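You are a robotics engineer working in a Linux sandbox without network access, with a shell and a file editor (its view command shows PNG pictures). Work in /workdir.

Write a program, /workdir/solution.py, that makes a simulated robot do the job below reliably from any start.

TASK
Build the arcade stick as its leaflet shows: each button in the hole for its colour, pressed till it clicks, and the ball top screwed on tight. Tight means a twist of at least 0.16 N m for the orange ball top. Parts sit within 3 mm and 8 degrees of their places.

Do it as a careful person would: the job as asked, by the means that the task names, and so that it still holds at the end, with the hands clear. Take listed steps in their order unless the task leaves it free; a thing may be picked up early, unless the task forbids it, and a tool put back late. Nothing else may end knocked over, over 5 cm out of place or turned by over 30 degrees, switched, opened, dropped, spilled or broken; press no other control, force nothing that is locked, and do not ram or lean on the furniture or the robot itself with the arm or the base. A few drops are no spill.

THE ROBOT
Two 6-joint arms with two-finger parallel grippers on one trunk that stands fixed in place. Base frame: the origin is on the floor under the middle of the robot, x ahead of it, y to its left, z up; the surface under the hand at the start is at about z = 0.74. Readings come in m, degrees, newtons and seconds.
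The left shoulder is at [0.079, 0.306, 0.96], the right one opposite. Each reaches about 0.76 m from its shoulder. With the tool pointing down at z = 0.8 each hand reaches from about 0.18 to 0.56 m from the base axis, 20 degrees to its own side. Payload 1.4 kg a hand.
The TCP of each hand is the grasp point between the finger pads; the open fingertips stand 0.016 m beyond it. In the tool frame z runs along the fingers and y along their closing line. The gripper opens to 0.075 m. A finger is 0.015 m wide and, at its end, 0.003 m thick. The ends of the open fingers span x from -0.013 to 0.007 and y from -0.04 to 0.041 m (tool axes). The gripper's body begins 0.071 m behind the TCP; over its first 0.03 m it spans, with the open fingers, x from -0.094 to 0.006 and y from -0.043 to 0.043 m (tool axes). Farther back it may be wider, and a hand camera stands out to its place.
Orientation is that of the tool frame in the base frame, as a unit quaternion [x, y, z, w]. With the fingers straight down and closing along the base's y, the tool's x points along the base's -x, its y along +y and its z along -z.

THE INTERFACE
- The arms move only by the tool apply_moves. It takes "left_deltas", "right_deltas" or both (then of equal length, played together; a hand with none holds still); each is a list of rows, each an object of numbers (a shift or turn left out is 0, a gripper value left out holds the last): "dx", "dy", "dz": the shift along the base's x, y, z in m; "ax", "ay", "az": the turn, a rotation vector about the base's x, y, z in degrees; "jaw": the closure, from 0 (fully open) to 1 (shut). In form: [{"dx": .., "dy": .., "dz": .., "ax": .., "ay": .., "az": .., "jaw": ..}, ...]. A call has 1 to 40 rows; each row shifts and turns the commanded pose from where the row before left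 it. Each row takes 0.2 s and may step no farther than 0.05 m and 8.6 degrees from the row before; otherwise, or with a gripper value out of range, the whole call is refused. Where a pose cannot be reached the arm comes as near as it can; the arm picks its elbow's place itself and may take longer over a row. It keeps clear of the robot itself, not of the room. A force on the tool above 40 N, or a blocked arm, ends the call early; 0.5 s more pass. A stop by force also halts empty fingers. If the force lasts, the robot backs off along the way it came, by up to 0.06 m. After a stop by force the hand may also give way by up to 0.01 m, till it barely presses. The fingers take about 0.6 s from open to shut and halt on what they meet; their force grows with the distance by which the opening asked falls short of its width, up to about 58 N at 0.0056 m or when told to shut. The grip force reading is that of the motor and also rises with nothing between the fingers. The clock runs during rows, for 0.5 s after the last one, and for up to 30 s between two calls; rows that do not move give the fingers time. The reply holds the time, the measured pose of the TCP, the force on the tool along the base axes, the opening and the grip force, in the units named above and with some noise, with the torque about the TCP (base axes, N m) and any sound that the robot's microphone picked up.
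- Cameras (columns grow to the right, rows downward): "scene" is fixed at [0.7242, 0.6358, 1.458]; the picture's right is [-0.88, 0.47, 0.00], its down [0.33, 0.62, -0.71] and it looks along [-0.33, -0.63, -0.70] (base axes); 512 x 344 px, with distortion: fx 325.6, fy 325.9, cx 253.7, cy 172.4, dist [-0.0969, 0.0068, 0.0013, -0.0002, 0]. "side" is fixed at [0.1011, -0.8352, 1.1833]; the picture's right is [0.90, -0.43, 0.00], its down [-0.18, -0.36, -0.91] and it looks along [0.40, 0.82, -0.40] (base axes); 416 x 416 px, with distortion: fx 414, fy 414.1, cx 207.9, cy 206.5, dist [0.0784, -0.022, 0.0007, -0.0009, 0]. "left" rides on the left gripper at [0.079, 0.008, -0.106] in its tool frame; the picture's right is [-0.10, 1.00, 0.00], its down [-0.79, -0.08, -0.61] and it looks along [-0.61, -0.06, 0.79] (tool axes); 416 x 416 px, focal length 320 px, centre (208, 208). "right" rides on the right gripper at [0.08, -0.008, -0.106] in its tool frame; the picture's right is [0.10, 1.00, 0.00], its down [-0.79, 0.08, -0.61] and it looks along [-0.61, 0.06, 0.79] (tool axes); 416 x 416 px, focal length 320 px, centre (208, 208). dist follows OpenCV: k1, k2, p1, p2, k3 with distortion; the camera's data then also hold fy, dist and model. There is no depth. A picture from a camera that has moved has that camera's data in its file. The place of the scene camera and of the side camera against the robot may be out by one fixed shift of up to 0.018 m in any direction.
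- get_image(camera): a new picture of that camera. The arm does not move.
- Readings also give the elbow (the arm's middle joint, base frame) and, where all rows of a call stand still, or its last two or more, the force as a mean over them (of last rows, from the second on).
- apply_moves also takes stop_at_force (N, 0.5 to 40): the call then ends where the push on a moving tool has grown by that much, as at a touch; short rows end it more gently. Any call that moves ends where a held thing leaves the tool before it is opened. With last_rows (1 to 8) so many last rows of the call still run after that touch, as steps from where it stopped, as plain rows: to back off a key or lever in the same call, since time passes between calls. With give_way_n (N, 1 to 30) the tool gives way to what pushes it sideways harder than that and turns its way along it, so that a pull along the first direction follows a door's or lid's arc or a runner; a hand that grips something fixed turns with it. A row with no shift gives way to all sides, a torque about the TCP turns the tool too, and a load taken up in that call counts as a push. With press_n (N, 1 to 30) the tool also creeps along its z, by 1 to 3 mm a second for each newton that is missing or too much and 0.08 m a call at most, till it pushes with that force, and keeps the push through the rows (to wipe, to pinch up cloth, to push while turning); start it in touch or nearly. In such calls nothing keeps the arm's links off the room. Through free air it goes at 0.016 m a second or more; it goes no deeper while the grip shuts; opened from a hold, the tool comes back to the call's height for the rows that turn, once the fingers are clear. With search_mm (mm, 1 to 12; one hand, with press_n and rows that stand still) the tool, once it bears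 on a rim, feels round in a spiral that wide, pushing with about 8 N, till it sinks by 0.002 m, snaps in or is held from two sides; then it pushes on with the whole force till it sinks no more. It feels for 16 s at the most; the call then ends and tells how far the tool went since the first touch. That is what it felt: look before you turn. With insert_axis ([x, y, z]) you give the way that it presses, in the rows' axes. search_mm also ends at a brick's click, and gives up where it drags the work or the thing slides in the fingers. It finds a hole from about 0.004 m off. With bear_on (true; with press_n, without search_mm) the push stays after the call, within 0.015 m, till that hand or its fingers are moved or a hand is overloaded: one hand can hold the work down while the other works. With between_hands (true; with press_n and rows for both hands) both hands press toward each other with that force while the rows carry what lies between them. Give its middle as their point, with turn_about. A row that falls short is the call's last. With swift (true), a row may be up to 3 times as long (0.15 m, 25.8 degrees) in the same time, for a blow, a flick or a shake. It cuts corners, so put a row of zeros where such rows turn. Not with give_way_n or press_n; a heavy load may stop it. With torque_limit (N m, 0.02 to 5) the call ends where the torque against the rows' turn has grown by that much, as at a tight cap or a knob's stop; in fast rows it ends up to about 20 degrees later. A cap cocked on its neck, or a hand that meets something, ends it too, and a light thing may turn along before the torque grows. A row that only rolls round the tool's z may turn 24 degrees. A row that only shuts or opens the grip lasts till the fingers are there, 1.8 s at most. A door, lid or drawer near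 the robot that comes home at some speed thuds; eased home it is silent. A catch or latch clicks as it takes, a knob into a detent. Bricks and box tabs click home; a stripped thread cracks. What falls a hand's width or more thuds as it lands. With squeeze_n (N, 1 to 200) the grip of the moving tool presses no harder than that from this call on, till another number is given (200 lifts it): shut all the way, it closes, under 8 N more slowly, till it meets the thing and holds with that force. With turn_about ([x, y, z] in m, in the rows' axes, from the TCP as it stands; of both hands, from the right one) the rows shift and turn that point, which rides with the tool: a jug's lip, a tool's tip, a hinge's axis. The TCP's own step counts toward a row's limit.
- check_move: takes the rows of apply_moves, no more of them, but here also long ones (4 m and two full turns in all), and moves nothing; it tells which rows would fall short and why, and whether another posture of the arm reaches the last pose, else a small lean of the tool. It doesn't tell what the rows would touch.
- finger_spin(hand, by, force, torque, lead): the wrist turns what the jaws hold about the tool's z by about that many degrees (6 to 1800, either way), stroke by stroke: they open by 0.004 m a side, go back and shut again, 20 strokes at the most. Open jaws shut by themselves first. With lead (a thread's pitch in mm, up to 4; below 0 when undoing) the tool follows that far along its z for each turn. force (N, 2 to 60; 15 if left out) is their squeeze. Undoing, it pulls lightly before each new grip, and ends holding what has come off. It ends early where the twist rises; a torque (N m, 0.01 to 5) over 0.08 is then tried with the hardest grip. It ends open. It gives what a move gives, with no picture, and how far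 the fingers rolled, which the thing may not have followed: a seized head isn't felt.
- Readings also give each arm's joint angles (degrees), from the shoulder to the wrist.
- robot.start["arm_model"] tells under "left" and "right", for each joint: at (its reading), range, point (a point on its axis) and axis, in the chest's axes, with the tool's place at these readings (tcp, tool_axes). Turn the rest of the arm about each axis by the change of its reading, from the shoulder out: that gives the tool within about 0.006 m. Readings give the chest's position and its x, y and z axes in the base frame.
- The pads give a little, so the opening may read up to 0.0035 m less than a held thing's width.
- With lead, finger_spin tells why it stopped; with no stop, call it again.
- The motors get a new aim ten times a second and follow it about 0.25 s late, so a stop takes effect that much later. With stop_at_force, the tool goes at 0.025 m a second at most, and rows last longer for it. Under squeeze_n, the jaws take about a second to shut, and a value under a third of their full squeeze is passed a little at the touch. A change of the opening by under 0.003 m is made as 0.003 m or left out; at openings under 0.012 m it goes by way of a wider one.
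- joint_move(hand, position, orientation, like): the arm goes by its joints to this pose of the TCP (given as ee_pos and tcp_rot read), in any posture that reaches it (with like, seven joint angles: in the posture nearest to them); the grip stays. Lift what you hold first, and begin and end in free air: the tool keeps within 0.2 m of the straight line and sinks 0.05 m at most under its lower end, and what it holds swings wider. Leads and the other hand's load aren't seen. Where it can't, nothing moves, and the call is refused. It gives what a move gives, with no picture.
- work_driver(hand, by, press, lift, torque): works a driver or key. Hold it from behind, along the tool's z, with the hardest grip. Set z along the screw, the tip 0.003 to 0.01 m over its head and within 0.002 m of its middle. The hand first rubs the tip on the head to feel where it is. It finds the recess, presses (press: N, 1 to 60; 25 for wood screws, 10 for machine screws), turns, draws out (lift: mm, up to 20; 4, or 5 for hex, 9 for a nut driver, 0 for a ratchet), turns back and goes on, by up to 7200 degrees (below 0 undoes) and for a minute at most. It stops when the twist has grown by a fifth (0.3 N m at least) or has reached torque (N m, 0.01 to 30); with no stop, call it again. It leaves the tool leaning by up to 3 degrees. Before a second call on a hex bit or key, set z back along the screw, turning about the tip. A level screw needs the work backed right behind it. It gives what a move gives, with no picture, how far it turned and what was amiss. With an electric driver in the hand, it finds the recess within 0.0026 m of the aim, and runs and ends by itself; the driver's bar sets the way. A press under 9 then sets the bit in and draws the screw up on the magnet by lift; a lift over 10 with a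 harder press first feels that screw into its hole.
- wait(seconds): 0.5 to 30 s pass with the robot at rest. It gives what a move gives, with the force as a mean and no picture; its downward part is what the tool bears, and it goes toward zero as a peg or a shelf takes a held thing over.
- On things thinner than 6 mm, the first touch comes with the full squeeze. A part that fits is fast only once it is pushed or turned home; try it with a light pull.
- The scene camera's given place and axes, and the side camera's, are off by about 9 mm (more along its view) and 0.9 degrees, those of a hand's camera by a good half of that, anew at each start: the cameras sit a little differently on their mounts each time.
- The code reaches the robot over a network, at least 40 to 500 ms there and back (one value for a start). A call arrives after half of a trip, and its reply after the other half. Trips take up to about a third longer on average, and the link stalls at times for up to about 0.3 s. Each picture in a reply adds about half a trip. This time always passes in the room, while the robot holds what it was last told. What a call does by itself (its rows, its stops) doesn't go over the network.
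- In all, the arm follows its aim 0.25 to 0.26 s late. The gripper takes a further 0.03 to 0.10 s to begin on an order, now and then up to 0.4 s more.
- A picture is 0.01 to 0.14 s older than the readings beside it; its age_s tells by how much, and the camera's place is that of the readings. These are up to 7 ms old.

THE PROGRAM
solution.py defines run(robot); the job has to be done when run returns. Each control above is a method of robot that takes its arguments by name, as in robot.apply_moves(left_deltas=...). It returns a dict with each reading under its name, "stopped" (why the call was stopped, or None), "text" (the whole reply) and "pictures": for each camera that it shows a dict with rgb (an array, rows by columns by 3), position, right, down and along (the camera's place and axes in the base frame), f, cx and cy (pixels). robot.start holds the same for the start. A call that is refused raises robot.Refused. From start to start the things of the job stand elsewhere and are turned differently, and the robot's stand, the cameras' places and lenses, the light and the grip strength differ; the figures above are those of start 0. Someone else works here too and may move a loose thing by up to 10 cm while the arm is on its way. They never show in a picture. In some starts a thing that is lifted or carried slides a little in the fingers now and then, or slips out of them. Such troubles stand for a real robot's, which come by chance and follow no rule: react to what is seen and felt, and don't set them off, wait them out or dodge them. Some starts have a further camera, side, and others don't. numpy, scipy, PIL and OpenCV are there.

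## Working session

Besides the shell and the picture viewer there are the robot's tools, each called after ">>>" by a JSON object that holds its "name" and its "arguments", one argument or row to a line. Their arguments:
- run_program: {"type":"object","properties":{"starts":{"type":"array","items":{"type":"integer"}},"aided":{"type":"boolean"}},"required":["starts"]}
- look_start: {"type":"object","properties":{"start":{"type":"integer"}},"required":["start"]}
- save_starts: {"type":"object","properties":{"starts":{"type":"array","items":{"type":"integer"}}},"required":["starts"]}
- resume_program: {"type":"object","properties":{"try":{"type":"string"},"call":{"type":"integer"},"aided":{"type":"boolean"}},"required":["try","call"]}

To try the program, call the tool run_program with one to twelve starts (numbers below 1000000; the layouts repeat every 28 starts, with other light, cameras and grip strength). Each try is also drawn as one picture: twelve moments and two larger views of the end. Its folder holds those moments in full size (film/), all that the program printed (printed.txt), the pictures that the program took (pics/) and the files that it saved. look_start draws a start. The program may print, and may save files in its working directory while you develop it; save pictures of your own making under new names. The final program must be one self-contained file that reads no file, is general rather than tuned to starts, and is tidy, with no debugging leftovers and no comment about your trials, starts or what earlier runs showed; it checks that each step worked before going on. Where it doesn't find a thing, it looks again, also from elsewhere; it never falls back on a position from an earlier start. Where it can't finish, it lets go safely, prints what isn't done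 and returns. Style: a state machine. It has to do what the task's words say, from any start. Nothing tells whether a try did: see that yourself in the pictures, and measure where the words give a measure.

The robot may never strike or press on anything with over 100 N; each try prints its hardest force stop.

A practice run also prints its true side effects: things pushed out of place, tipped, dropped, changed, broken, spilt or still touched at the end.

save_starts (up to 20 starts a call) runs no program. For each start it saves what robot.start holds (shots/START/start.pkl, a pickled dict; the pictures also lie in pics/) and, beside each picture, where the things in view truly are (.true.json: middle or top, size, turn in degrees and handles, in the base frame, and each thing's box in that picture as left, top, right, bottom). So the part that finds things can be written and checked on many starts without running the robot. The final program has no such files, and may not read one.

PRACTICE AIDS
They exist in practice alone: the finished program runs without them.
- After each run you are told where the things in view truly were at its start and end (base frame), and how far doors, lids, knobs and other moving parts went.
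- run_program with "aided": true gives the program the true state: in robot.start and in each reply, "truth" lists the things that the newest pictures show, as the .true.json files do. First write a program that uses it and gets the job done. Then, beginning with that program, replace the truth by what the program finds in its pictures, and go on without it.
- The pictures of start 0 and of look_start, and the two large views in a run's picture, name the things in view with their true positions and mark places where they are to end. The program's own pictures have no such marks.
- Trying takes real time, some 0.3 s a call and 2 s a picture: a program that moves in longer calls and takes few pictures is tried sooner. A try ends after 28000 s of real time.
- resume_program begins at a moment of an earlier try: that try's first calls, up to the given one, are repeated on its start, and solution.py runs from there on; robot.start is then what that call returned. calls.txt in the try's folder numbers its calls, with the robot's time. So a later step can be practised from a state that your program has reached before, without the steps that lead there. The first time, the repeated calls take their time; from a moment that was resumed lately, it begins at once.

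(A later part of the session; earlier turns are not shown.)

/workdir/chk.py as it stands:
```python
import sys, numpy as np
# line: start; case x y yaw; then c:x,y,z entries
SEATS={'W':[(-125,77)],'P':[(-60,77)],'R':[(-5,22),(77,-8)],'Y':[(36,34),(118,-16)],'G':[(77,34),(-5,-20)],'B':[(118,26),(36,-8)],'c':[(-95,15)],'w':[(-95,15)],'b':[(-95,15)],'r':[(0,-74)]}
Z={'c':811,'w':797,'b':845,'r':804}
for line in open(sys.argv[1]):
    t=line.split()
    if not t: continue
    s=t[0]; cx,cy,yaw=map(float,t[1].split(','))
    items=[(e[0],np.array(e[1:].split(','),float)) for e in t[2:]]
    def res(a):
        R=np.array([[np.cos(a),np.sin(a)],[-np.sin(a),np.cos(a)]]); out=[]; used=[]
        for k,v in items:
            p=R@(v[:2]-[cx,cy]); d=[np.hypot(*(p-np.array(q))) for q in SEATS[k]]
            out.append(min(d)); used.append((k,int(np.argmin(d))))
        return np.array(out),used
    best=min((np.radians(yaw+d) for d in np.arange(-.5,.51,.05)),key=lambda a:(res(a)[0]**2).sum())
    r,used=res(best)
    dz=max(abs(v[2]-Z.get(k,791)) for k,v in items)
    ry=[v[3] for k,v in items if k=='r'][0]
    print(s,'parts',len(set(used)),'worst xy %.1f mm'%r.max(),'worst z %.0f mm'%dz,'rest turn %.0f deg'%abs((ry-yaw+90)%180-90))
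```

View /workdir/v/a.png

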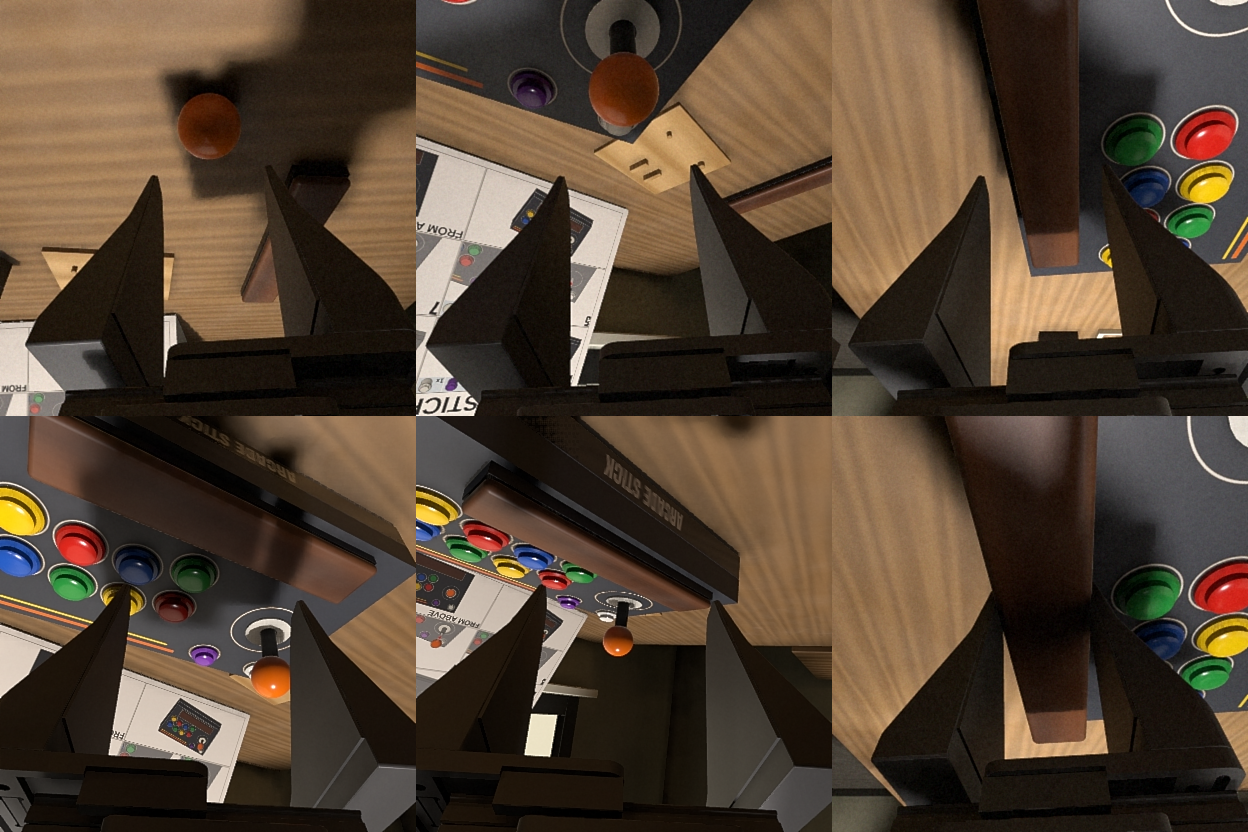

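>>> {"name": "run_program", "arguments": {
  "starts": [352,353,354,355,356,357,358,359]
}}

```text
start 352: the program ran to its end; ended at 1384 s after 589 calls; force stops 0; side effects: none; picture: runs/082_start352/film.png
truly, at the start (base frame, m): grey arcade stick case middle [0.504, 0.02, 0.789], turned 36.0 degrees; black shaft cover middle [0.697, 0.269, 0.755], turned -41.0 degrees; white dust washer middle [0.633, 0.275, 0.755], turned -90.0 degrees; wooden palm rest middle [0.669, 0.504, 0.748], turned -170.0 degrees; red arcade button middle [0.281, -0.307, 0.756], turned 15.0 degrees; yellow arcade button middle [0.607, 0.382, 0.756], turned 23.0 degrees; green arcade button middle [0.323, -0.217, 0.756], turned 153.0 degrees; blue arcade button middle [0.573, -0.281, 0.756], turned 16.0 degrees; green arcade button middle [0.288, 0.362, 0.756], turned 22.0 degrees; blue arcade button middle [0.442, -0.339, 0.756], turned 41.0 degrees; red arcade button middle [0.413, -0.251, 0.756], turned -64.0 degrees; yellow arcade button middle [0.266, 0.163, 0.756], turned 47.0 degrees; small white arcade button middle [0.505, -0.254, 0.756], turned 2.0 degrees; small purple arcade button middle [0.495, 0.391, 0.756], turned -101.0 degrees; orange ball top middle [0.47, 0.248, 0.756], turned 75.0 degrees; black pickup middle [0.48, -0.44, 0.757], turned -90.0 degrees
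truly, at the end (base frame, m): grey arcade stick case middle [0.504, 0.02, 0.789], turned 36.0 degrees; black shaft cover middle [0.418, -0.024, 0.811], turned -100.0 degrees; white dust washer middle [0.418, -0.023, 0.797], turned -129.0 degrees; wooden palm rest middle [0.547, -0.04, 0.804], turned -144.0 degrees; red arcade button middle [0.571, 0.059, 0.791], turned 72.0 degrees; yellow arcade button middle [0.609, 0.077, 0.791], turned -6.0 degrees; green arcade button middle [0.512, 0.001, 0.791], turned 48.0 degrees; blue arcade button middle [0.584, 0.111, 0.791], turned 52.0 degrees; green arcade button middle [0.546, 0.093, 0.791], turned -130.0 degrees; blue arcade button middle [0.538, 0.035, 0.791], turned 56.0 degrees; red arcade button middle [0.487, 0.035, 0.791], turned -34.0 degrees; yellow arcade button middle [0.513, 0.069, 0.791], turned -46.0 degrees; small white arcade button middle [0.358, 0.008, 0.791], turned 41.0 degrees; small purple arcade button middle [0.41, 0.047, 0.791], turned -148.0 degrees; orange ball top middle [0.419, -0.024, 0.845], turned -50.0 degrees; silver pickup middle [0.48, -0.515, 0.757], turned -90.0 degrees
Fitted: white button.
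Fitted: purple button.
Fitted: red button.
Fitted: yellow button.
Fitted: green button.
Fitted: blue button.
Fitted: green button.
Fitted: blue button.
Fitted: red button.
Fitted: yellow button.
Fitted: shaft cover.
Fitted: dust washer.
Fitted: ball top.
Fitted: palm rest.
The arcade stick is built.

start 353: the program ran to its end; ended at 1519 s after 623 calls; force stops 0; side effects: none; picture: runs/082_start353/film.png
truly, at the start (base frame, m): grey arcade stick case middle [0.44, -0.019, 0.789], turned -90.0 degrees; black shaft cover middle [0.452, 0.19, 0.755], turned -113.0 degrees; white dust washer middle [0.573, 0.21, 0.755], turned -90.0 degrees; wooden palm rest middle [0.589, 0.412, 0.748], turned 111.0 degrees; red arcade button middle [0.652, -0.11, 0.756], turned -116.0 degrees; yellow arcade button middle [0.242, 0.228, 0.756], turned 116.0 degrees; green arcade button middle [0.327, -0.285, 0.756], turned 23.0 degrees; blue arcade button middle [0.496, -0.252, 0.756], turned -27.0 degrees; green arcade button middle [0.251, 0.051, 0.756], turned -87.0 degrees; blue arcade button middle [0.585, -0.309, 0.756], turned 149.0 degrees; red arcade button middle [0.299, -0.202, 0.756], turned -21.0 degrees; yellow arcade button middle [0.398, 0.281, 0.756], turned -81.0 degrees; small white arcade button middle [0.385, -0.351, 0.756], turned -77.0 degrees; small purple arcade button middle [0.597, 0.065, 0.756], turned -141.0 degrees; orange ball top middle [0.66, -0.004, 0.756], turned 125.0 degrees; black pickup middle [0.43, -0.49, 0.757], turned -90.0 degrees
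truly, at the end (base frame, m): grey arcade stick case middle [0.44, -0.019, 0.789], turned -90.0 degrees; black shaft cover middle [0.455, 0.077, 0.811], turned -148.0 degrees; white dust washer middle [0.455, 0.077, 0.797], turned 59.0 degrees; wooden palm rest middle [0.366, -0.018, 0.804], turned -90.0 degrees; red arcade button middle [0.462, -0.014, 0.791], turned -98.0 degrees; yellow arcade button middle [0.424, -0.137, 0.791], turned 55.0 degrees; green arcade button middle [0.474, -0.096, 0.791], turned -106.0 degrees; blue arcade button middle [0.466, -0.137, 0.791], turned 9.0 degrees; green arcade button middle [0.42, -0.014, 0.791], turned -141.0 degrees; blue arcade button middle [0.432, -0.055, 0.791], turned -136.0 degrees; red arcade button middle [0.432, -0.096, 0.791], turned 62.0 degrees; yellow arcade button middle [0.474, -0.055, 0.791], turned -117.0 degrees; small white arcade button middle [0.517, 0.106, 0.791], turned -25.0 degrees; small purple arcade button middle [0.517, 0.041, 0.791], turned -147.0 degrees; orange ball top middle [0.455, 0.076, 0.845], turned 63.0 degrees; black pickup middle [0.43, -0.49, 0.757], turned -90.0 degrees
Fitted: white button.
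Fitted: purple button.
Fitted: red button.
Fitted: yellow button.
Setback: the right arm stopped in row 8 (right hand): the held thing left the tool; the commanded pose is now the measured one.
Fitted: green button.
Fitted: blue button.
Fitted: green button.
Fitted: blue button.
Fitted: red button.
Fitted: yellow button.
Fitted: shaft cover.
Fitted: dust washer.
Fitted: ball top.
Fitted: palm rest.
The arcade stick is built.

start 354: the program ran to its end; ended at 1325 s after 554 calls; force stops 0; side effects: none; picture: runs/082_start354/film.png
truly, at the start (base frame, m): grey arcade stick case middle [0.368, 0.06, 0.789], turned 169.0 degrees; black shaft cover middle [0.664, 0.17, 0.755], turned -9.0 degrees; white dust washer middle [0.659, 0.338, 0.755], turned -92.0 degrees; wooden palm rest middle [0.43, 0.453, 0.748], turned -177.0 degrees; red arcade button middle [0.649, -0.194, 0.756], turned 28.0 degrees; yellow arcade button middle [0.195, 0.244, 0.756], turned 122.0 degrees; green arcade button middle [0.647, -0.114, 0.756], turned -53.0 degrees; blue arcade button middle [0.444, -0.221, 0.756], turned -118.0 degrees; green arcade button middle [0.483, 0.359, 0.756], turned 4.0 degrees; blue arcade button middle [0.52, 0.237, 0.756], turned -47.0 degrees; red arcade button middle [0.62, -0.041, 0.756], turned -165.0 degrees; yellow arcade button middle [0.592, 0.208, 0.756], turned 170.0 degrees; small white arcade button middle [0.342, -0.283, 0.756], turned 48.0 degrees; small purple arcade button middle [0.512, 0.528, 0.756], turned -23.0 degrees; orange ball top middle [0.353, 0.278, 0.756], turned 46.0 degrees; lever parts board middle [0.631, 0.339, 0.747], turned -92.0 degrees
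truly, at the end (base frame, m): grey arcade stick case middle [0.368, 0.06, 0.789], turned 169.0 degrees; black shaft cover middle [0.458, 0.027, 0.811], turned -118.0 degrees; white dust washer middle [0.458, 0.027, 0.797], turned -125.0 degrees; wooden palm rest middle [0.382, 0.132, 0.804], turned 169.0 degrees; red arcade button middle [0.294, 0.082, 0.791], turned 64.0 degrees; yellow arcade button middle [0.327, 0.033, 0.791], turned 100.0 degrees; green arcade button middle [0.377, 0.078, 0.791], turned -23.0 degrees; blue arcade button middle [0.335, 0.074, 0.791], turned -82.0 degrees; green arcade button middle [0.286, 0.041, 0.791], turned -55.0 degrees; blue arcade button middle [0.248, 0.056, 0.791], turned -79.0 degrees; red arcade button middle [0.369, 0.037, 0.791], turned -143.0 degrees; yellow arcade button middle [0.256, 0.098, 0.791], turned 126.0 degrees; small white arcade button middle [0.477, -0.04, 0.791], turned -178.0 degrees; small purple arcade button middle [0.413, -0.027, 0.791], turned -93.0 degrees; orange ball top middle [0.459, 0.027, 0.845], turned -84.0 degrees; silver pickup middle [0.43, -0.465, 0.757], turned -90.0 degrees
Fitted: white button.
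Fitted: purple button.
Fitted: red button.
Fitted: yellow button.
Fitted: green button.
Fitted: blue button.
Fitted: green button.
Fitted: blue button.
Fitted: red button.
Fitted: yellow button.
Fitted: shaft cover.
Fitted: dust washer.
Fitted: ball top.
Fitted: palm rest.
The arcade stick is built.

start 355: the program ran to its end; ended at 1489 s after 605 calls; force stops 0; side effects: none; picture: runs/082_start355/film.png
truly, at the start (base frame, m): grey arcade stick case middle [0.562, -0.046, 0.789], turned -6.0 degrees; black shaft cover middle [0.677, 0.251, 0.755], turned -147.0 degrees; white dust washer middle [0.707, 0.155, 0.755], turned -89.0 degrees; wooden palm rest middle [0.356, 0.271, 0.748], turned 88.0 degrees; red arcade button middle [0.575, -0.356, 0.756], turned 163.0 degrees; yellow arcade button middle [0.369, 0.104, 0.756], turned -173.0 degrees; green arcade button middle [0.354, -0.099, 0.756], turned -152.0 degrees; blue arcade button middle [0.499, -0.353, 0.756], turned 39.0 degrees; green arcade button middle [0.572, 0.241, 0.756], turned -5.0 degrees; blue arcade button middle [0.434, -0.336, 0.756], turned -58.0 degrees; red arcade button middle [0.705, -0.219, 0.756], turned -60.0 degrees; yellow arcade button middle [0.497, 0.213, 0.756], turned -67.0 degrees; small white arcade button middle [0.34, -0.426, 0.756], turned -128.0 degrees; small purple arcade button middle [0.575, 0.352, 0.756], turned -110.0 degrees; orange ball top middle [0.568, 0.153, 0.756], turned -133.0 degrees; black pickup middle [0.53, -0.54, 0.757], turned -90.0 degrees
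truly, at the end (base frame, m): grey arcade stick case middle [0.534, -0.036, 0.789], turned -9.0 degrees; black shaft cover middle [0.441, -0.007, 0.811], turned -129.0 degrees; white dust washer middle [0.441, -0.006, 0.797], turned -129.0 degrees; wooden palm rest middle [0.522, -0.109, 0.804], turned -8.0 degrees; red arcade button middle [0.609, -0.056, 0.791], turned -163.0 degrees; yellow arcade button middle [0.574, -0.008, 0.791], turned -138.0 degrees; green arcade button middle [0.526, -0.055, 0.791], turned -126.0 degrees; blue arcade button middle [0.654, -0.028, 0.791], turned 69.0 degrees; green arcade button middle [0.615, -0.014, 0.791], turned -30.0 degrees; blue arcade button middle [0.568, -0.049, 0.791], turned -21.0 degrees; red arcade button middle [0.532, -0.014, 0.791], turned -1.0 degrees; yellow arcade button middle [0.648, -0.07, 0.791], turned -80.0 degrees; small white arcade button middle [0.422, 0.059, 0.791], turned 45.0 degrees; small purple arcade button middle [0.486, 0.049, 0.791], turned -149.0 degrees; orange ball top middle [0.442, -0.007, 0.845], turned -153.0 degrees; black pickup middle [0.53, -0.54, 0.757], turned -90.0 degrees
Fitted: white button.
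Fitted: purple button.
Setback: the red button is not where it was seen.
Fitted: red button.
Fitted: yellow button.
Fitted: green button.
Fitted: blue button.
Fitted: green button.
Fitted: blue button.
Fitted: red button.
Fitted: yellow button.
Fitted: shaft cover.
Fitted: dust washer.
Fitted: ball top.
Fitted: palm rest.
The arcade stick is built.

start 356: the program ran to its end; ended at 1361 s after 554 calls; force stops 0; side effects: none; picture: runs/082_start356/film.png
truly, at the start (base frame, m): grey arcade stick case middle [0.416, -0.094, 0.789], turned -178.0 degrees; black shaft cover middle [0.384, 0.264, 0.755], turned -179.0 degrees; white dust washer middle [0.583, 0.175, 0.755], turned -90.0 degrees; wooden palm rest middle [0.511, 0.36, 0.748], turned 124.0 degrees; red arcade button middle [0.258, -0.282, 0.756], turned -167.0 degrees; yellow arcade button middle [0.37, 0.198, 0.756], turned -132.0 degrees; green arcade button middle [0.507, -0.298, 0.756], turned -37.0 degrees; blue arcade button middle [0.382, -0.244, 0.756], turned -85.0 degrees; green arcade button middle [0.548, 0.07, 0.756], turned -120.0 degrees; blue arcade button middle [0.625, -0.273, 0.756], turned -131.0 degrees; red arcade button middle [0.381, -0.351, 0.756], turned -7.0 degrees; yellow arcade button middle [0.255, 0.248, 0.756], turned -89.0 degrees; small white arcade button middle [0.498, -0.375, 0.756], turned -89.0 degrees; small purple arcade button middle [0.614, -0.061, 0.756], turned 85.0 degrees; orange ball top middle [0.393, 0.079, 0.756], turned 175.0 degrees; black pickup middle [0.43, -0.54, 0.757], turned -90.0 degrees
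truly, at the end (base frame, m): grey arcade stick case middle [0.416, -0.094, 0.789], turned -178.0 degrees; black shaft cover middle [0.511, -0.106, 0.811], turned 36.0 degrees; white dust washer middle [0.511, -0.106, 0.797], turned -62.0 degrees; wooden palm rest middle [0.413, -0.02, 0.804], turned -178.0 degrees; red arcade button middle [0.422, -0.116, 0.791], turned -176.0 degrees; yellow arcade button middle [0.382, -0.129, 0.791], turned 75.0 degrees; green arcade button middle [0.341, -0.131, 0.791], turned -9.0 degrees; blue arcade button middle [0.299, -0.124, 0.791], turned -32.0 degrees; green arcade button middle [0.421, -0.074, 0.791], turned -140.0 degrees; blue arcade button middle [0.38, -0.087, 0.791], turned -93.0 degrees; red arcade button middle [0.339, -0.089, 0.791], turned 50.0 degrees; yellow arcade button middle [0.298, -0.082, 0.791], turned -93.0 degrees; small white arcade button middle [0.544, -0.167, 0.791], turned -173.0 degrees; small purple arcade button middle [0.479, -0.169, 0.791], turned 92.0 degrees; orange ball top middle [0.512, -0.106, 0.845], turned 152.0 degrees; black pickup middle [0.43, -0.54, 0.757], turned -90.0 degrees
Fitted: white button.
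Fitted: purple button.
Fitted: red button.
Fitted: yellow button.
Fitted: green button.
Fitted: blue button.
Fitted: green button.
Fitted: blue button.
Fitted: red button.
Fitted: yellow button.
Fitted: shaft cover.
Fitted: dust washer.
Fitted: ball top.
Fitted: palm rest.
The arcade stick is built.

start 357: the program ran to its end; ended at 1414 s after 585 calls; force stops 0; side effects: none; picture: runs/082_start357/film.png
truly, at the start (base frame, m): grey arcade stick case middle [0.365, 0.374, 0.789], turned -41.0 degrees; black shaft cover middle [0.314, 0.648, 0.755], turned -115.0 degrees; white dust washer middle [0.213, 0.618, 0.755], turned -21.0 degrees; wooden palm rest middle [0.168, 0.795, 0.748], turned 38.0 degrees; red arcade button middle [0.535, 0.258, 0.756], turned -37.0 degrees; yellow arcade button middle [0.158, 0.465, 0.756], turned -17.0 degrees; green arcade button middle [0.234, 0.234, 0.756], turned -64.0 degrees; blue arcade button middle [0.432, 0.117, 0.756], turned -94.0 degrees; green arcade button middle [-0.02, 0.569, 0.756], turned -46.0 degrees; blue arcade button middle [0.479, 0.474, 0.756], turned -63.0 degrees; red arcade button middle [0.599, 0.296, 0.756], turned -5.0 degrees; yellow arcade button middle [0.181, 0.309, 0.756], turned 46.0 degrees; small white arcade button middle [0.519, 0.077, 0.756], turned -131.0 degrees; small purple arcade button middle [0.419, 0.56, 0.756], turned 179.0 degrees; orange ball top middle [0.292, 0.552, 0.757], turned 124.0 degrees; lever parts board middle [0.203, 0.592, 0.747], turned -21.0 degrees
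truly, at the end (base frame, m): grey arcade stick case middle [0.386, 0.383, 0.789], turned -49.0 degrees; black shaft cover middle [0.335, 0.466, 0.811], turned -137.0 degrees; white dust washer middle [0.335, 0.466, 0.797], turned 17.0 degrees; wooden palm rest middle [0.329, 0.335, 0.804], turned -49.0 degrees; red arcade button middle [0.399, 0.401, 0.791], turned -83.0 degrees; yellow arcade button middle [0.451, 0.283, 0.791], turned -171.0 degrees; green arcade button middle [0.462, 0.347, 0.791], turned -5.0 degrees; blue arcade button middle [0.403, 0.351, 0.791], turned -60.0 degrees; green arcade button middle [0.368, 0.374, 0.791], turned -138.0 degrees; blue arcade button middle [0.483, 0.311, 0.791], turned -113.0 degrees; red arcade button middle [0.43, 0.32, 0.791], turned -7.0 degrees; yellow arcade button middle [0.435, 0.378, 0.791], turned 15.0 degrees; small white arcade button middle [0.363, 0.528, 0.791], turned -177.0 degrees; small purple arcade button middle [0.405, 0.479, 0.791], turned 106.0 degrees; orange ball top middle [0.336, 0.465, 0.845], turned -153.0 degrees; lever parts board middle [0.203, 0.592, 0.747], turned -21.0 degrees
Fitted: white button.
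Fitted: purple button.
Fitted: red button.
Fitted: yellow button.
Fitted: green button.
Fitted: blue button.
Fitted: green button.
Fitted: blue button.
Fitted: red button.
Fitted: yellow button.
Fitted: shaft cover.
Fitted: dust washer.
Fitted: ball top.
Fitted: palm rest.
The arcade stick is built.

start 358: the program ran to its end; ended at 1590 s after 657 calls; force stops 0; side effects: none; picture: runs/082_start358/film.png
truly, at the start (base frame, m): grey arcade stick case middle [0.431, -0.095, 0.789], turned 168.0 degrees; black shaft cover middle [0.536, 0.124, 0.755], turned 136.0 degrees; white dust washer middle [0.658, 0.168, 0.755], turned -90.0 degrees; wooden palm rest middle [0.54, 0.282, 0.748], turned -5.0 degrees; red arcade button middle [0.599, -0.319, 0.756], turned 115.0 degrees; yellow arcade button middle [0.411, 0.2, 0.756], turned 0.0 degrees; green arcade button middle [0.571, -0.42, 0.756], turned 141.0 degrees; blue arcade button middle [0.471, -0.401, 0.756], turned 105.0 degrees; green arcade button middle [0.401, 0.074, 0.756], turned -11.0 degrees; blue arcade button middle [0.44, -0.332, 0.756], turned -156.0 degrees; red arcade button middle [0.664, -0.153, 0.756], turned -119.0 degrees; yellow arcade button middle [0.562, 0.37, 0.756], turned -74.0 degrees; small white arcade button middle [0.53, -0.29, 0.756], turned 110.0 degrees; small purple arcade button middle [0.383, 0.274, 0.756], turned 46.0 degrees; orange ball top middle [0.669, -0.018, 0.756], turned -2.0 degrees; black pickup middle [0.48, -0.54, 0.757], turned -90.0 degrees
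truly, at the end (base frame, m): grey arcade stick case middle [0.414, -0.088, 0.789], turned 168.0 degrees; black shaft cover middle [0.503, -0.123, 0.811], turned 54.0 degrees; white dust washer middle [0.502, -0.123, 0.797], turned -132.0 degrees; wooden palm rest middle [0.429, -0.015, 0.804], turned -12.0 degrees; red arcade button middle [0.34, -0.064, 0.791], turned 147.0 degrees; yellow arcade button middle [0.371, -0.114, 0.791], turned -34.0 degrees; green arcade button middle [0.423, -0.07, 0.791], turned 79.0 degrees; blue arcade button middle [0.38, -0.073, 0.791], turned 155.0 degrees; green arcade button middle [0.331, -0.105, 0.791], turned -105.0 degrees; blue arcade button middle [0.293, -0.088, 0.791], turned -127.0 degrees; red arcade button middle [0.414, -0.111, 0.791], turned -123.0 degrees; yellow arcade button middle [0.302, -0.047, 0.791], turned 110.0 degrees; small white arcade button middle [0.52, -0.19, 0.791], turned 48.0 degrees; small purple arcade button middle [0.456, -0.176, 0.791], turned -72.0 degrees; orange ball top middle [0.503, -0.123, 0.845], turned -89.0 degrees; black pickup middle [0.48, -0.54, 0.757], turned -90.0 degrees
Fitted: white button.
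Fitted: purple button.
Fitted: red button.
Fitted: yellow button.
Fitted: green button.
Fitted: blue button.
Fitted: green button.
Fitted: blue button.
Fitted: red button.
Fitted: yellow button.
Fitted: shaft cover.
Fitted: dust washer.
Fitted: ball top.
Setback: the left arm stopped in row 6 (left hand): the held thing left the tool; the commanded pose is now the measured one.
Fitted: palm rest.
The arcade stick is built.

start 359: the program ran to its end; ended at 1340 s after 560 calls; force stops 0; side effects: none; picture: runs/082_start359/film.png
truly, at the start (base frame, m): grey arcade stick case middle [0.437, -0.033, 0.789], turned -4.0 degrees; black shaft cover middle [0.659, -0.061, 0.755], turned 84.0 degrees; white dust washer middle [0.621, 0.175, 0.755], turned -88.0 degrees; wooden palm rest middle [0.402, 0.367, 0.748], turned 67.0 degrees; red arcade button middle [0.234, -0.259, 0.756], turned -32.0 degrees; yellow arcade button middle [0.223, 0.044, 0.756], turned -123.0 degrees; green arcade button middle [0.436, -0.268, 0.756], turned 103.0 degrees; blue arcade button middle [0.679, -0.293, 0.756], turned -145.0 degrees; green arcade button middle [0.474, 0.182, 0.756], turned -81.0 degrees; blue arcade button middle [0.491, -0.184, 0.756], turned -64.0 degrees; red arcade button middle [0.561, -0.355, 0.756], turned -63.0 degrees; yellow arcade button middle [0.344, 0.15, 0.756], turned 93.0 degrees; small white arcade button middle [0.638, -0.108, 0.756], turned 127.0 degrees; small purple arcade button middle [0.436, 0.12, 0.756], turned -12.0 degrees; orange ball top middle [0.61, 0.315, 0.756], turned -29.0 degrees; black pickup middle [0.48, -0.54, 0.757], turned -90.0 degrees
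truly, at the end (base frame, m): grey arcade stick case middle [0.437, -0.033, 0.789], turned -4.0 degrees; black shaft cover middle [0.343, -0.012, 0.811], turned 82.0 degrees; white dust washer middle [0.342, -0.011, 0.797], turned 168.0 degrees; wooden palm rest middle [0.431, -0.107, 0.804], turned -4.0 degrees; red arcade button middle [0.433, -0.011, 0.791], turned 15.0 degrees; yellow arcade button middle [0.553, -0.057, 0.791], turned -41.0 degrees; green arcade button middle [0.43, -0.053, 0.791], turned 142.0 degrees; blue arcade button middle [0.472, -0.044, 0.791], turned -113.0 degrees; green arcade button middle [0.516, -0.004, 0.791], turned -100.0 degrees; blue arcade button middle [0.556, -0.015, 0.791], turned -49.0 degrees; red arcade button middle [0.513, -0.046, 0.791], turned -24.0 degrees; yellow arcade button middle [0.475, -0.002, 0.791], turned -16.0 degrees; small white arcade button middle [0.317, 0.052, 0.791], turned -169.0 degrees; small purple arcade button middle [0.382, 0.048, 0.791], turned -40.0 degrees; orange ball top middle [0.343, -0.012, 0.845], turned -80.0 degrees; black pickup middle [0.48, -0.54, 0.757], turned -90.0 degrees
Fitted: white button.
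Fitted: purple button.
Fitted: red button.
Fitted: yellow button.
Fitted: green button.
Fitted: blue button.
Fitted: green button.
Fitted: blue button.
Fitted: red button.
Fitted: yellow button.
Fitted: shaft cover.
Fitted: dust washer.
Fitted: ball top.
Fitted: palm rest.
The arcade stick is built.
```

```bash
cd /workdir && cat > e081.txt <<'EOF'
344 465,-80,-90 c479,15,811 w478,15,797 r390,-79,804,90 R457,-157,791 Y499,-116,791 G499,-157,791 B491,-198,791 G445,-75,791 B457,-116,791 R487,-75,791 Y449,-198,791 W542,45,791 P542,-20,791 b480,15,845
345 491,-72,-81 w489,25,797 r418,-83,804,99 R495,-149,791 Y494,-191,791 G537,-142,791 B536,-184,791 G470,-70,791 B489,-109,791 R512,-63,791 Y530,-102,791 W546,64,791 P557,0,791 b490,24,845
346 370,-136,3 c274,-127,811 w275,-128,797 r374,-209,804,-177 R447,-139,791 Y404,-100,791 G445,-97,791 B486,-103,791 G366,-156,791 B407,-142,791 R364,-114,791 Y489,-145,791 W241,-67,791 P306,-63,791 b274,-127,845
347 482,-118,-175 c578,-125,811 w578,-125,797 r475,-45,804,-175 R489,-140,791 Y449,-155,791 G408,-159,791 B446,-113,791 G485,-98,791 B367,-154,791 R405,-117,791 Y363,-112,791 W613,-185,791 P548,-190,791 b578,-126,845
348 380,5,-89 c393,100,811 w394,99,797 r305,5,804,-89 R373,-72,791 Y365,-113,791 G415,-72,791 B407,-113,791 G360,10,791 B372,-31,791 R402,10,791 Y414,-31,791 W455,131,791 P456,66,791 b393,100,845
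349 440,-101,7 c344,-97,811 w344,-97,797 r449,-175,804,7 R433,-80,791 Y559,-104,791 G438,-122,791 B477,-105,791 G513,-59,791 B554,-62,791 R518,-100,791 Y472,-63,791 W307,-39,791 P372,-32,791 b344,-98,845
350 465,-130,-90 c480,-34,811 w479,-34,797 r391,-129,804,-90 R457,-207,791 Y499,-166,791 G499,-207,791 B457,-166,791 G445,-125,791 B491,-248,791 R487,-125,791 Y449,-248,791 W542,-5,791 P542,-70,791 b480,-35,845
351 383,250,41 c302,198,811 w302,198,797 r432,194,804,-139 R365,263,791 Y388,299,791 G393,232,791 B455,348,791 G419,326,791 B416,268,791 R446,295,791 Y482,316,791 W239,225,791 P287,268,791 b302,198,845
352 504,20,36 c418,-24,811 w418,-23,797 r547,-40,804,-144 R571,59,791 Y609,77,791 G512,1,791 B584,111,791 G546,93,791 B538,35,791 R487,35,791 Y513,69,791 W358,8,791 P410,47,791 b419,-24,845
353 440,-19,-90 c455,77,811 w455,77,797 r366,-18,804,-90 R462,-14,791 Y424,-137,791 G474,-96,791 B466,-137,791 G420,-14,791 B432,-55,791 R432,-96,791 Y474,-55,791 W517,106,791 P517,41,791 b455,76,845
354 368,60,169 c458,27,811 w458,27,797 r382,132,804,169 R294,82,791 Y327,33,791 G377,78,791 B335,74,791 G286,41,791 B248,56,791 R369,37,791 Y256,98,791 W477,-40,791 P413,-27,791 b459,27,845
355 534,-36,-9 c441,-7,811 w441,-6,797 r522,-109,804,-8 R609,-56,791 Y574,-8,791 G526,-55,791 B654,-28,791 G615,-14,791 B568,-49,791 R532,-14,791 Y648,-70,791 W422,59,791 P486,49,791 b442,-7,845
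356 416,-94,-178 c511,-106,811 w511,-106,797 r413,-20,804,-178 R422,-116,791 Y382,-129,791 G341,-131,791 B299,-124,791 G421,-74,791 B380,-87,791 R339,-89,791 Y298,-82,791 W544,-167,791 P479,-169,791 b512,-106,845
357 386,383,-49 c335,466,811 w335,466,797 r329,335,804,-49 R399,401,791 Y451,283,791 G462,347,791 B403,351,791 G368,374,791 B483,311,791 R430,320,791 Y435,378,791 W363,528,791 P405,479,791 b336,465,845
358 414,-88,168 c503,-123,811 w502,-123,797 r429,-15,804,-12 R340,-64,791 Y371,-114,791 G423,-70,791 B380,-73,791 G331,-105,791 B293,-88,791 R414,-111,791 Y302,-47,791 W520,-190,791 P456,-176,791 b503,-123,845
359 437,-33,-4 c343,-12,811 w342,-11,797 r431,-107,804,-4 R433,-11,791 Y553,-57,791 G430,-53,791 B472,-44,791 G516,-4,791 B556,-15,791 R513,-46,791 Y475,-2,791 W317,52,791 P382,48,791 b343,-12,845
EOF
python3 chk.py e081.txt
echo; cat runs/08[012]_*/printed.txt | grep -i "setback\|not done" | sed 's/the [a-z]* arm stopped.*left the tool.*/slip/; s/the [a-z]* \(button\|top\) is not where.*/moved/' | sort | uniq -c
echo; grep -l "left the tool" runs/08[012]_*/printed.txt | wc -l; grep -l "not where" runs/08[012]_*/printed.txt | wc -l
cmp solution.py runs/082_start359/solution.py && cmp solution.py runs/080_start332/solution.py && echo same file
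grep -n "open(\|pickle\|truth\|np.load\|imwrite\|np.save\|^import\|^from" solution.py
grep -c "^" runs/082_start359/calls.txt; grep -i "torque" runs/082_start359/calls.txt | head -3; ls runs | grep -v "^08[012]" | head -20 | tr '\n' ' '
```

```text
344 parts 14 worst xy 1.8 mm worst z 0 mm rest turn 0 deg
345 parts 13 worst xy 1.5 mm worst z 0 mm rest turn 0 deg
346 parts 14 worst xy 1.4 mm worst z 0 mm rest turn 0 deg
347 parts 14 worst xy 1.1 mm worst z 0 mm rest turn 0 deg
348 parts 14 worst xy 1.4 mm worst z 0 mm rest turn 0 deg
349 parts 14 worst xy 1.0 mm worst z 0 mm rest turn 0 deg
350 parts 14 worst xy 1.3 mm worst z 0 mm rest turn 0 deg
351 parts 14 worst xy 0.8 mm worst z 0 mm rest turn 0 deg
352 parts 14 worst xy 1.0 mm worst z 0 mm rest turn 0 deg
353 parts 14 worst xy 1.0 mm worst z 0 mm rest turn 0 deg
354 parts 14 worst xy 1.1 mm worst z 0 mm rest turn 0 deg
355 parts 14 worst xy 1.6 mm worst z 0 mm rest turn 1 deg
356 parts 14 worst xy 0.8 mm worst z 0 mm rest turn 0 deg
357 parts 14 worst xy 1.3 mm worst z 0 mm rest turn 0 deg
358 parts 14 worst xy 1.6 mm worst z 0 mm rest turn 0 deg
359 parts 14 worst xy 1.4 mm worst z 0 mm rest turn 0 deg

      7 Setback: moved
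      5 Setback: slip
      2 Setback: the palm rest is not in its seat.
      1 Setback: the shaft cover is not in its seat.

5
7
same file
8:import copy
9:import itertools
10:from collections import Counter
11:from dataclasses import dataclass
12:from functools import cache, cached_property, reduce
14:import cv2
15:import numpy as np
16:from scipy import ndimage
17:from scipy.spatial.transform import Rotation
560
003_start14 004_start0 005_start12 005_start18 005_start2 005_start35 006_start0 007_start2 008_start0 009_start0 010_start0 011_start0 012_start0 013_start0 014_start0 015_start0 016_start0 017_start0 018_start0 019_start0 
```

View /workdir/runs/082_start358/film.png

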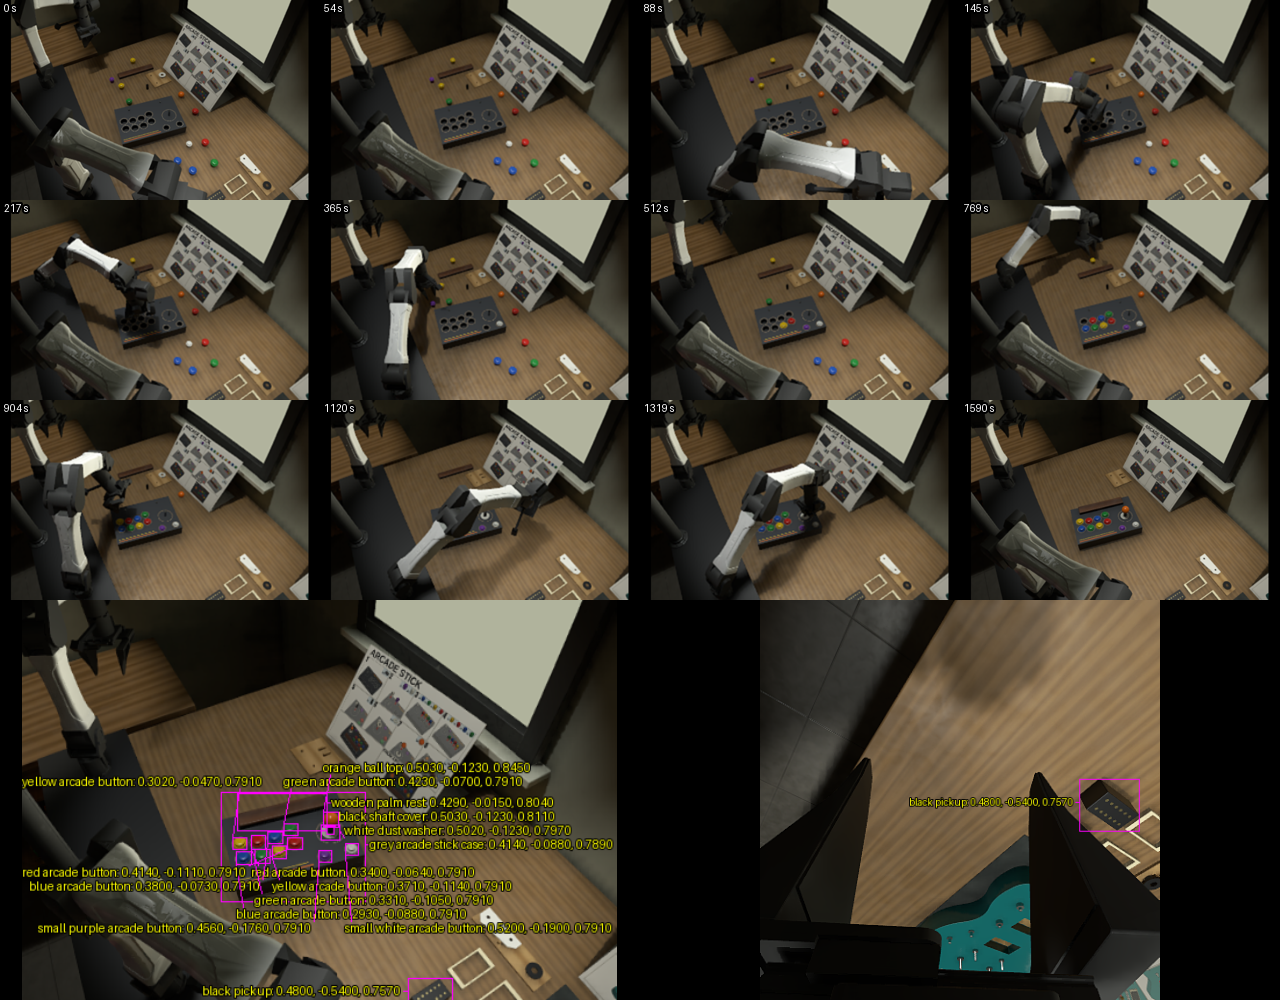

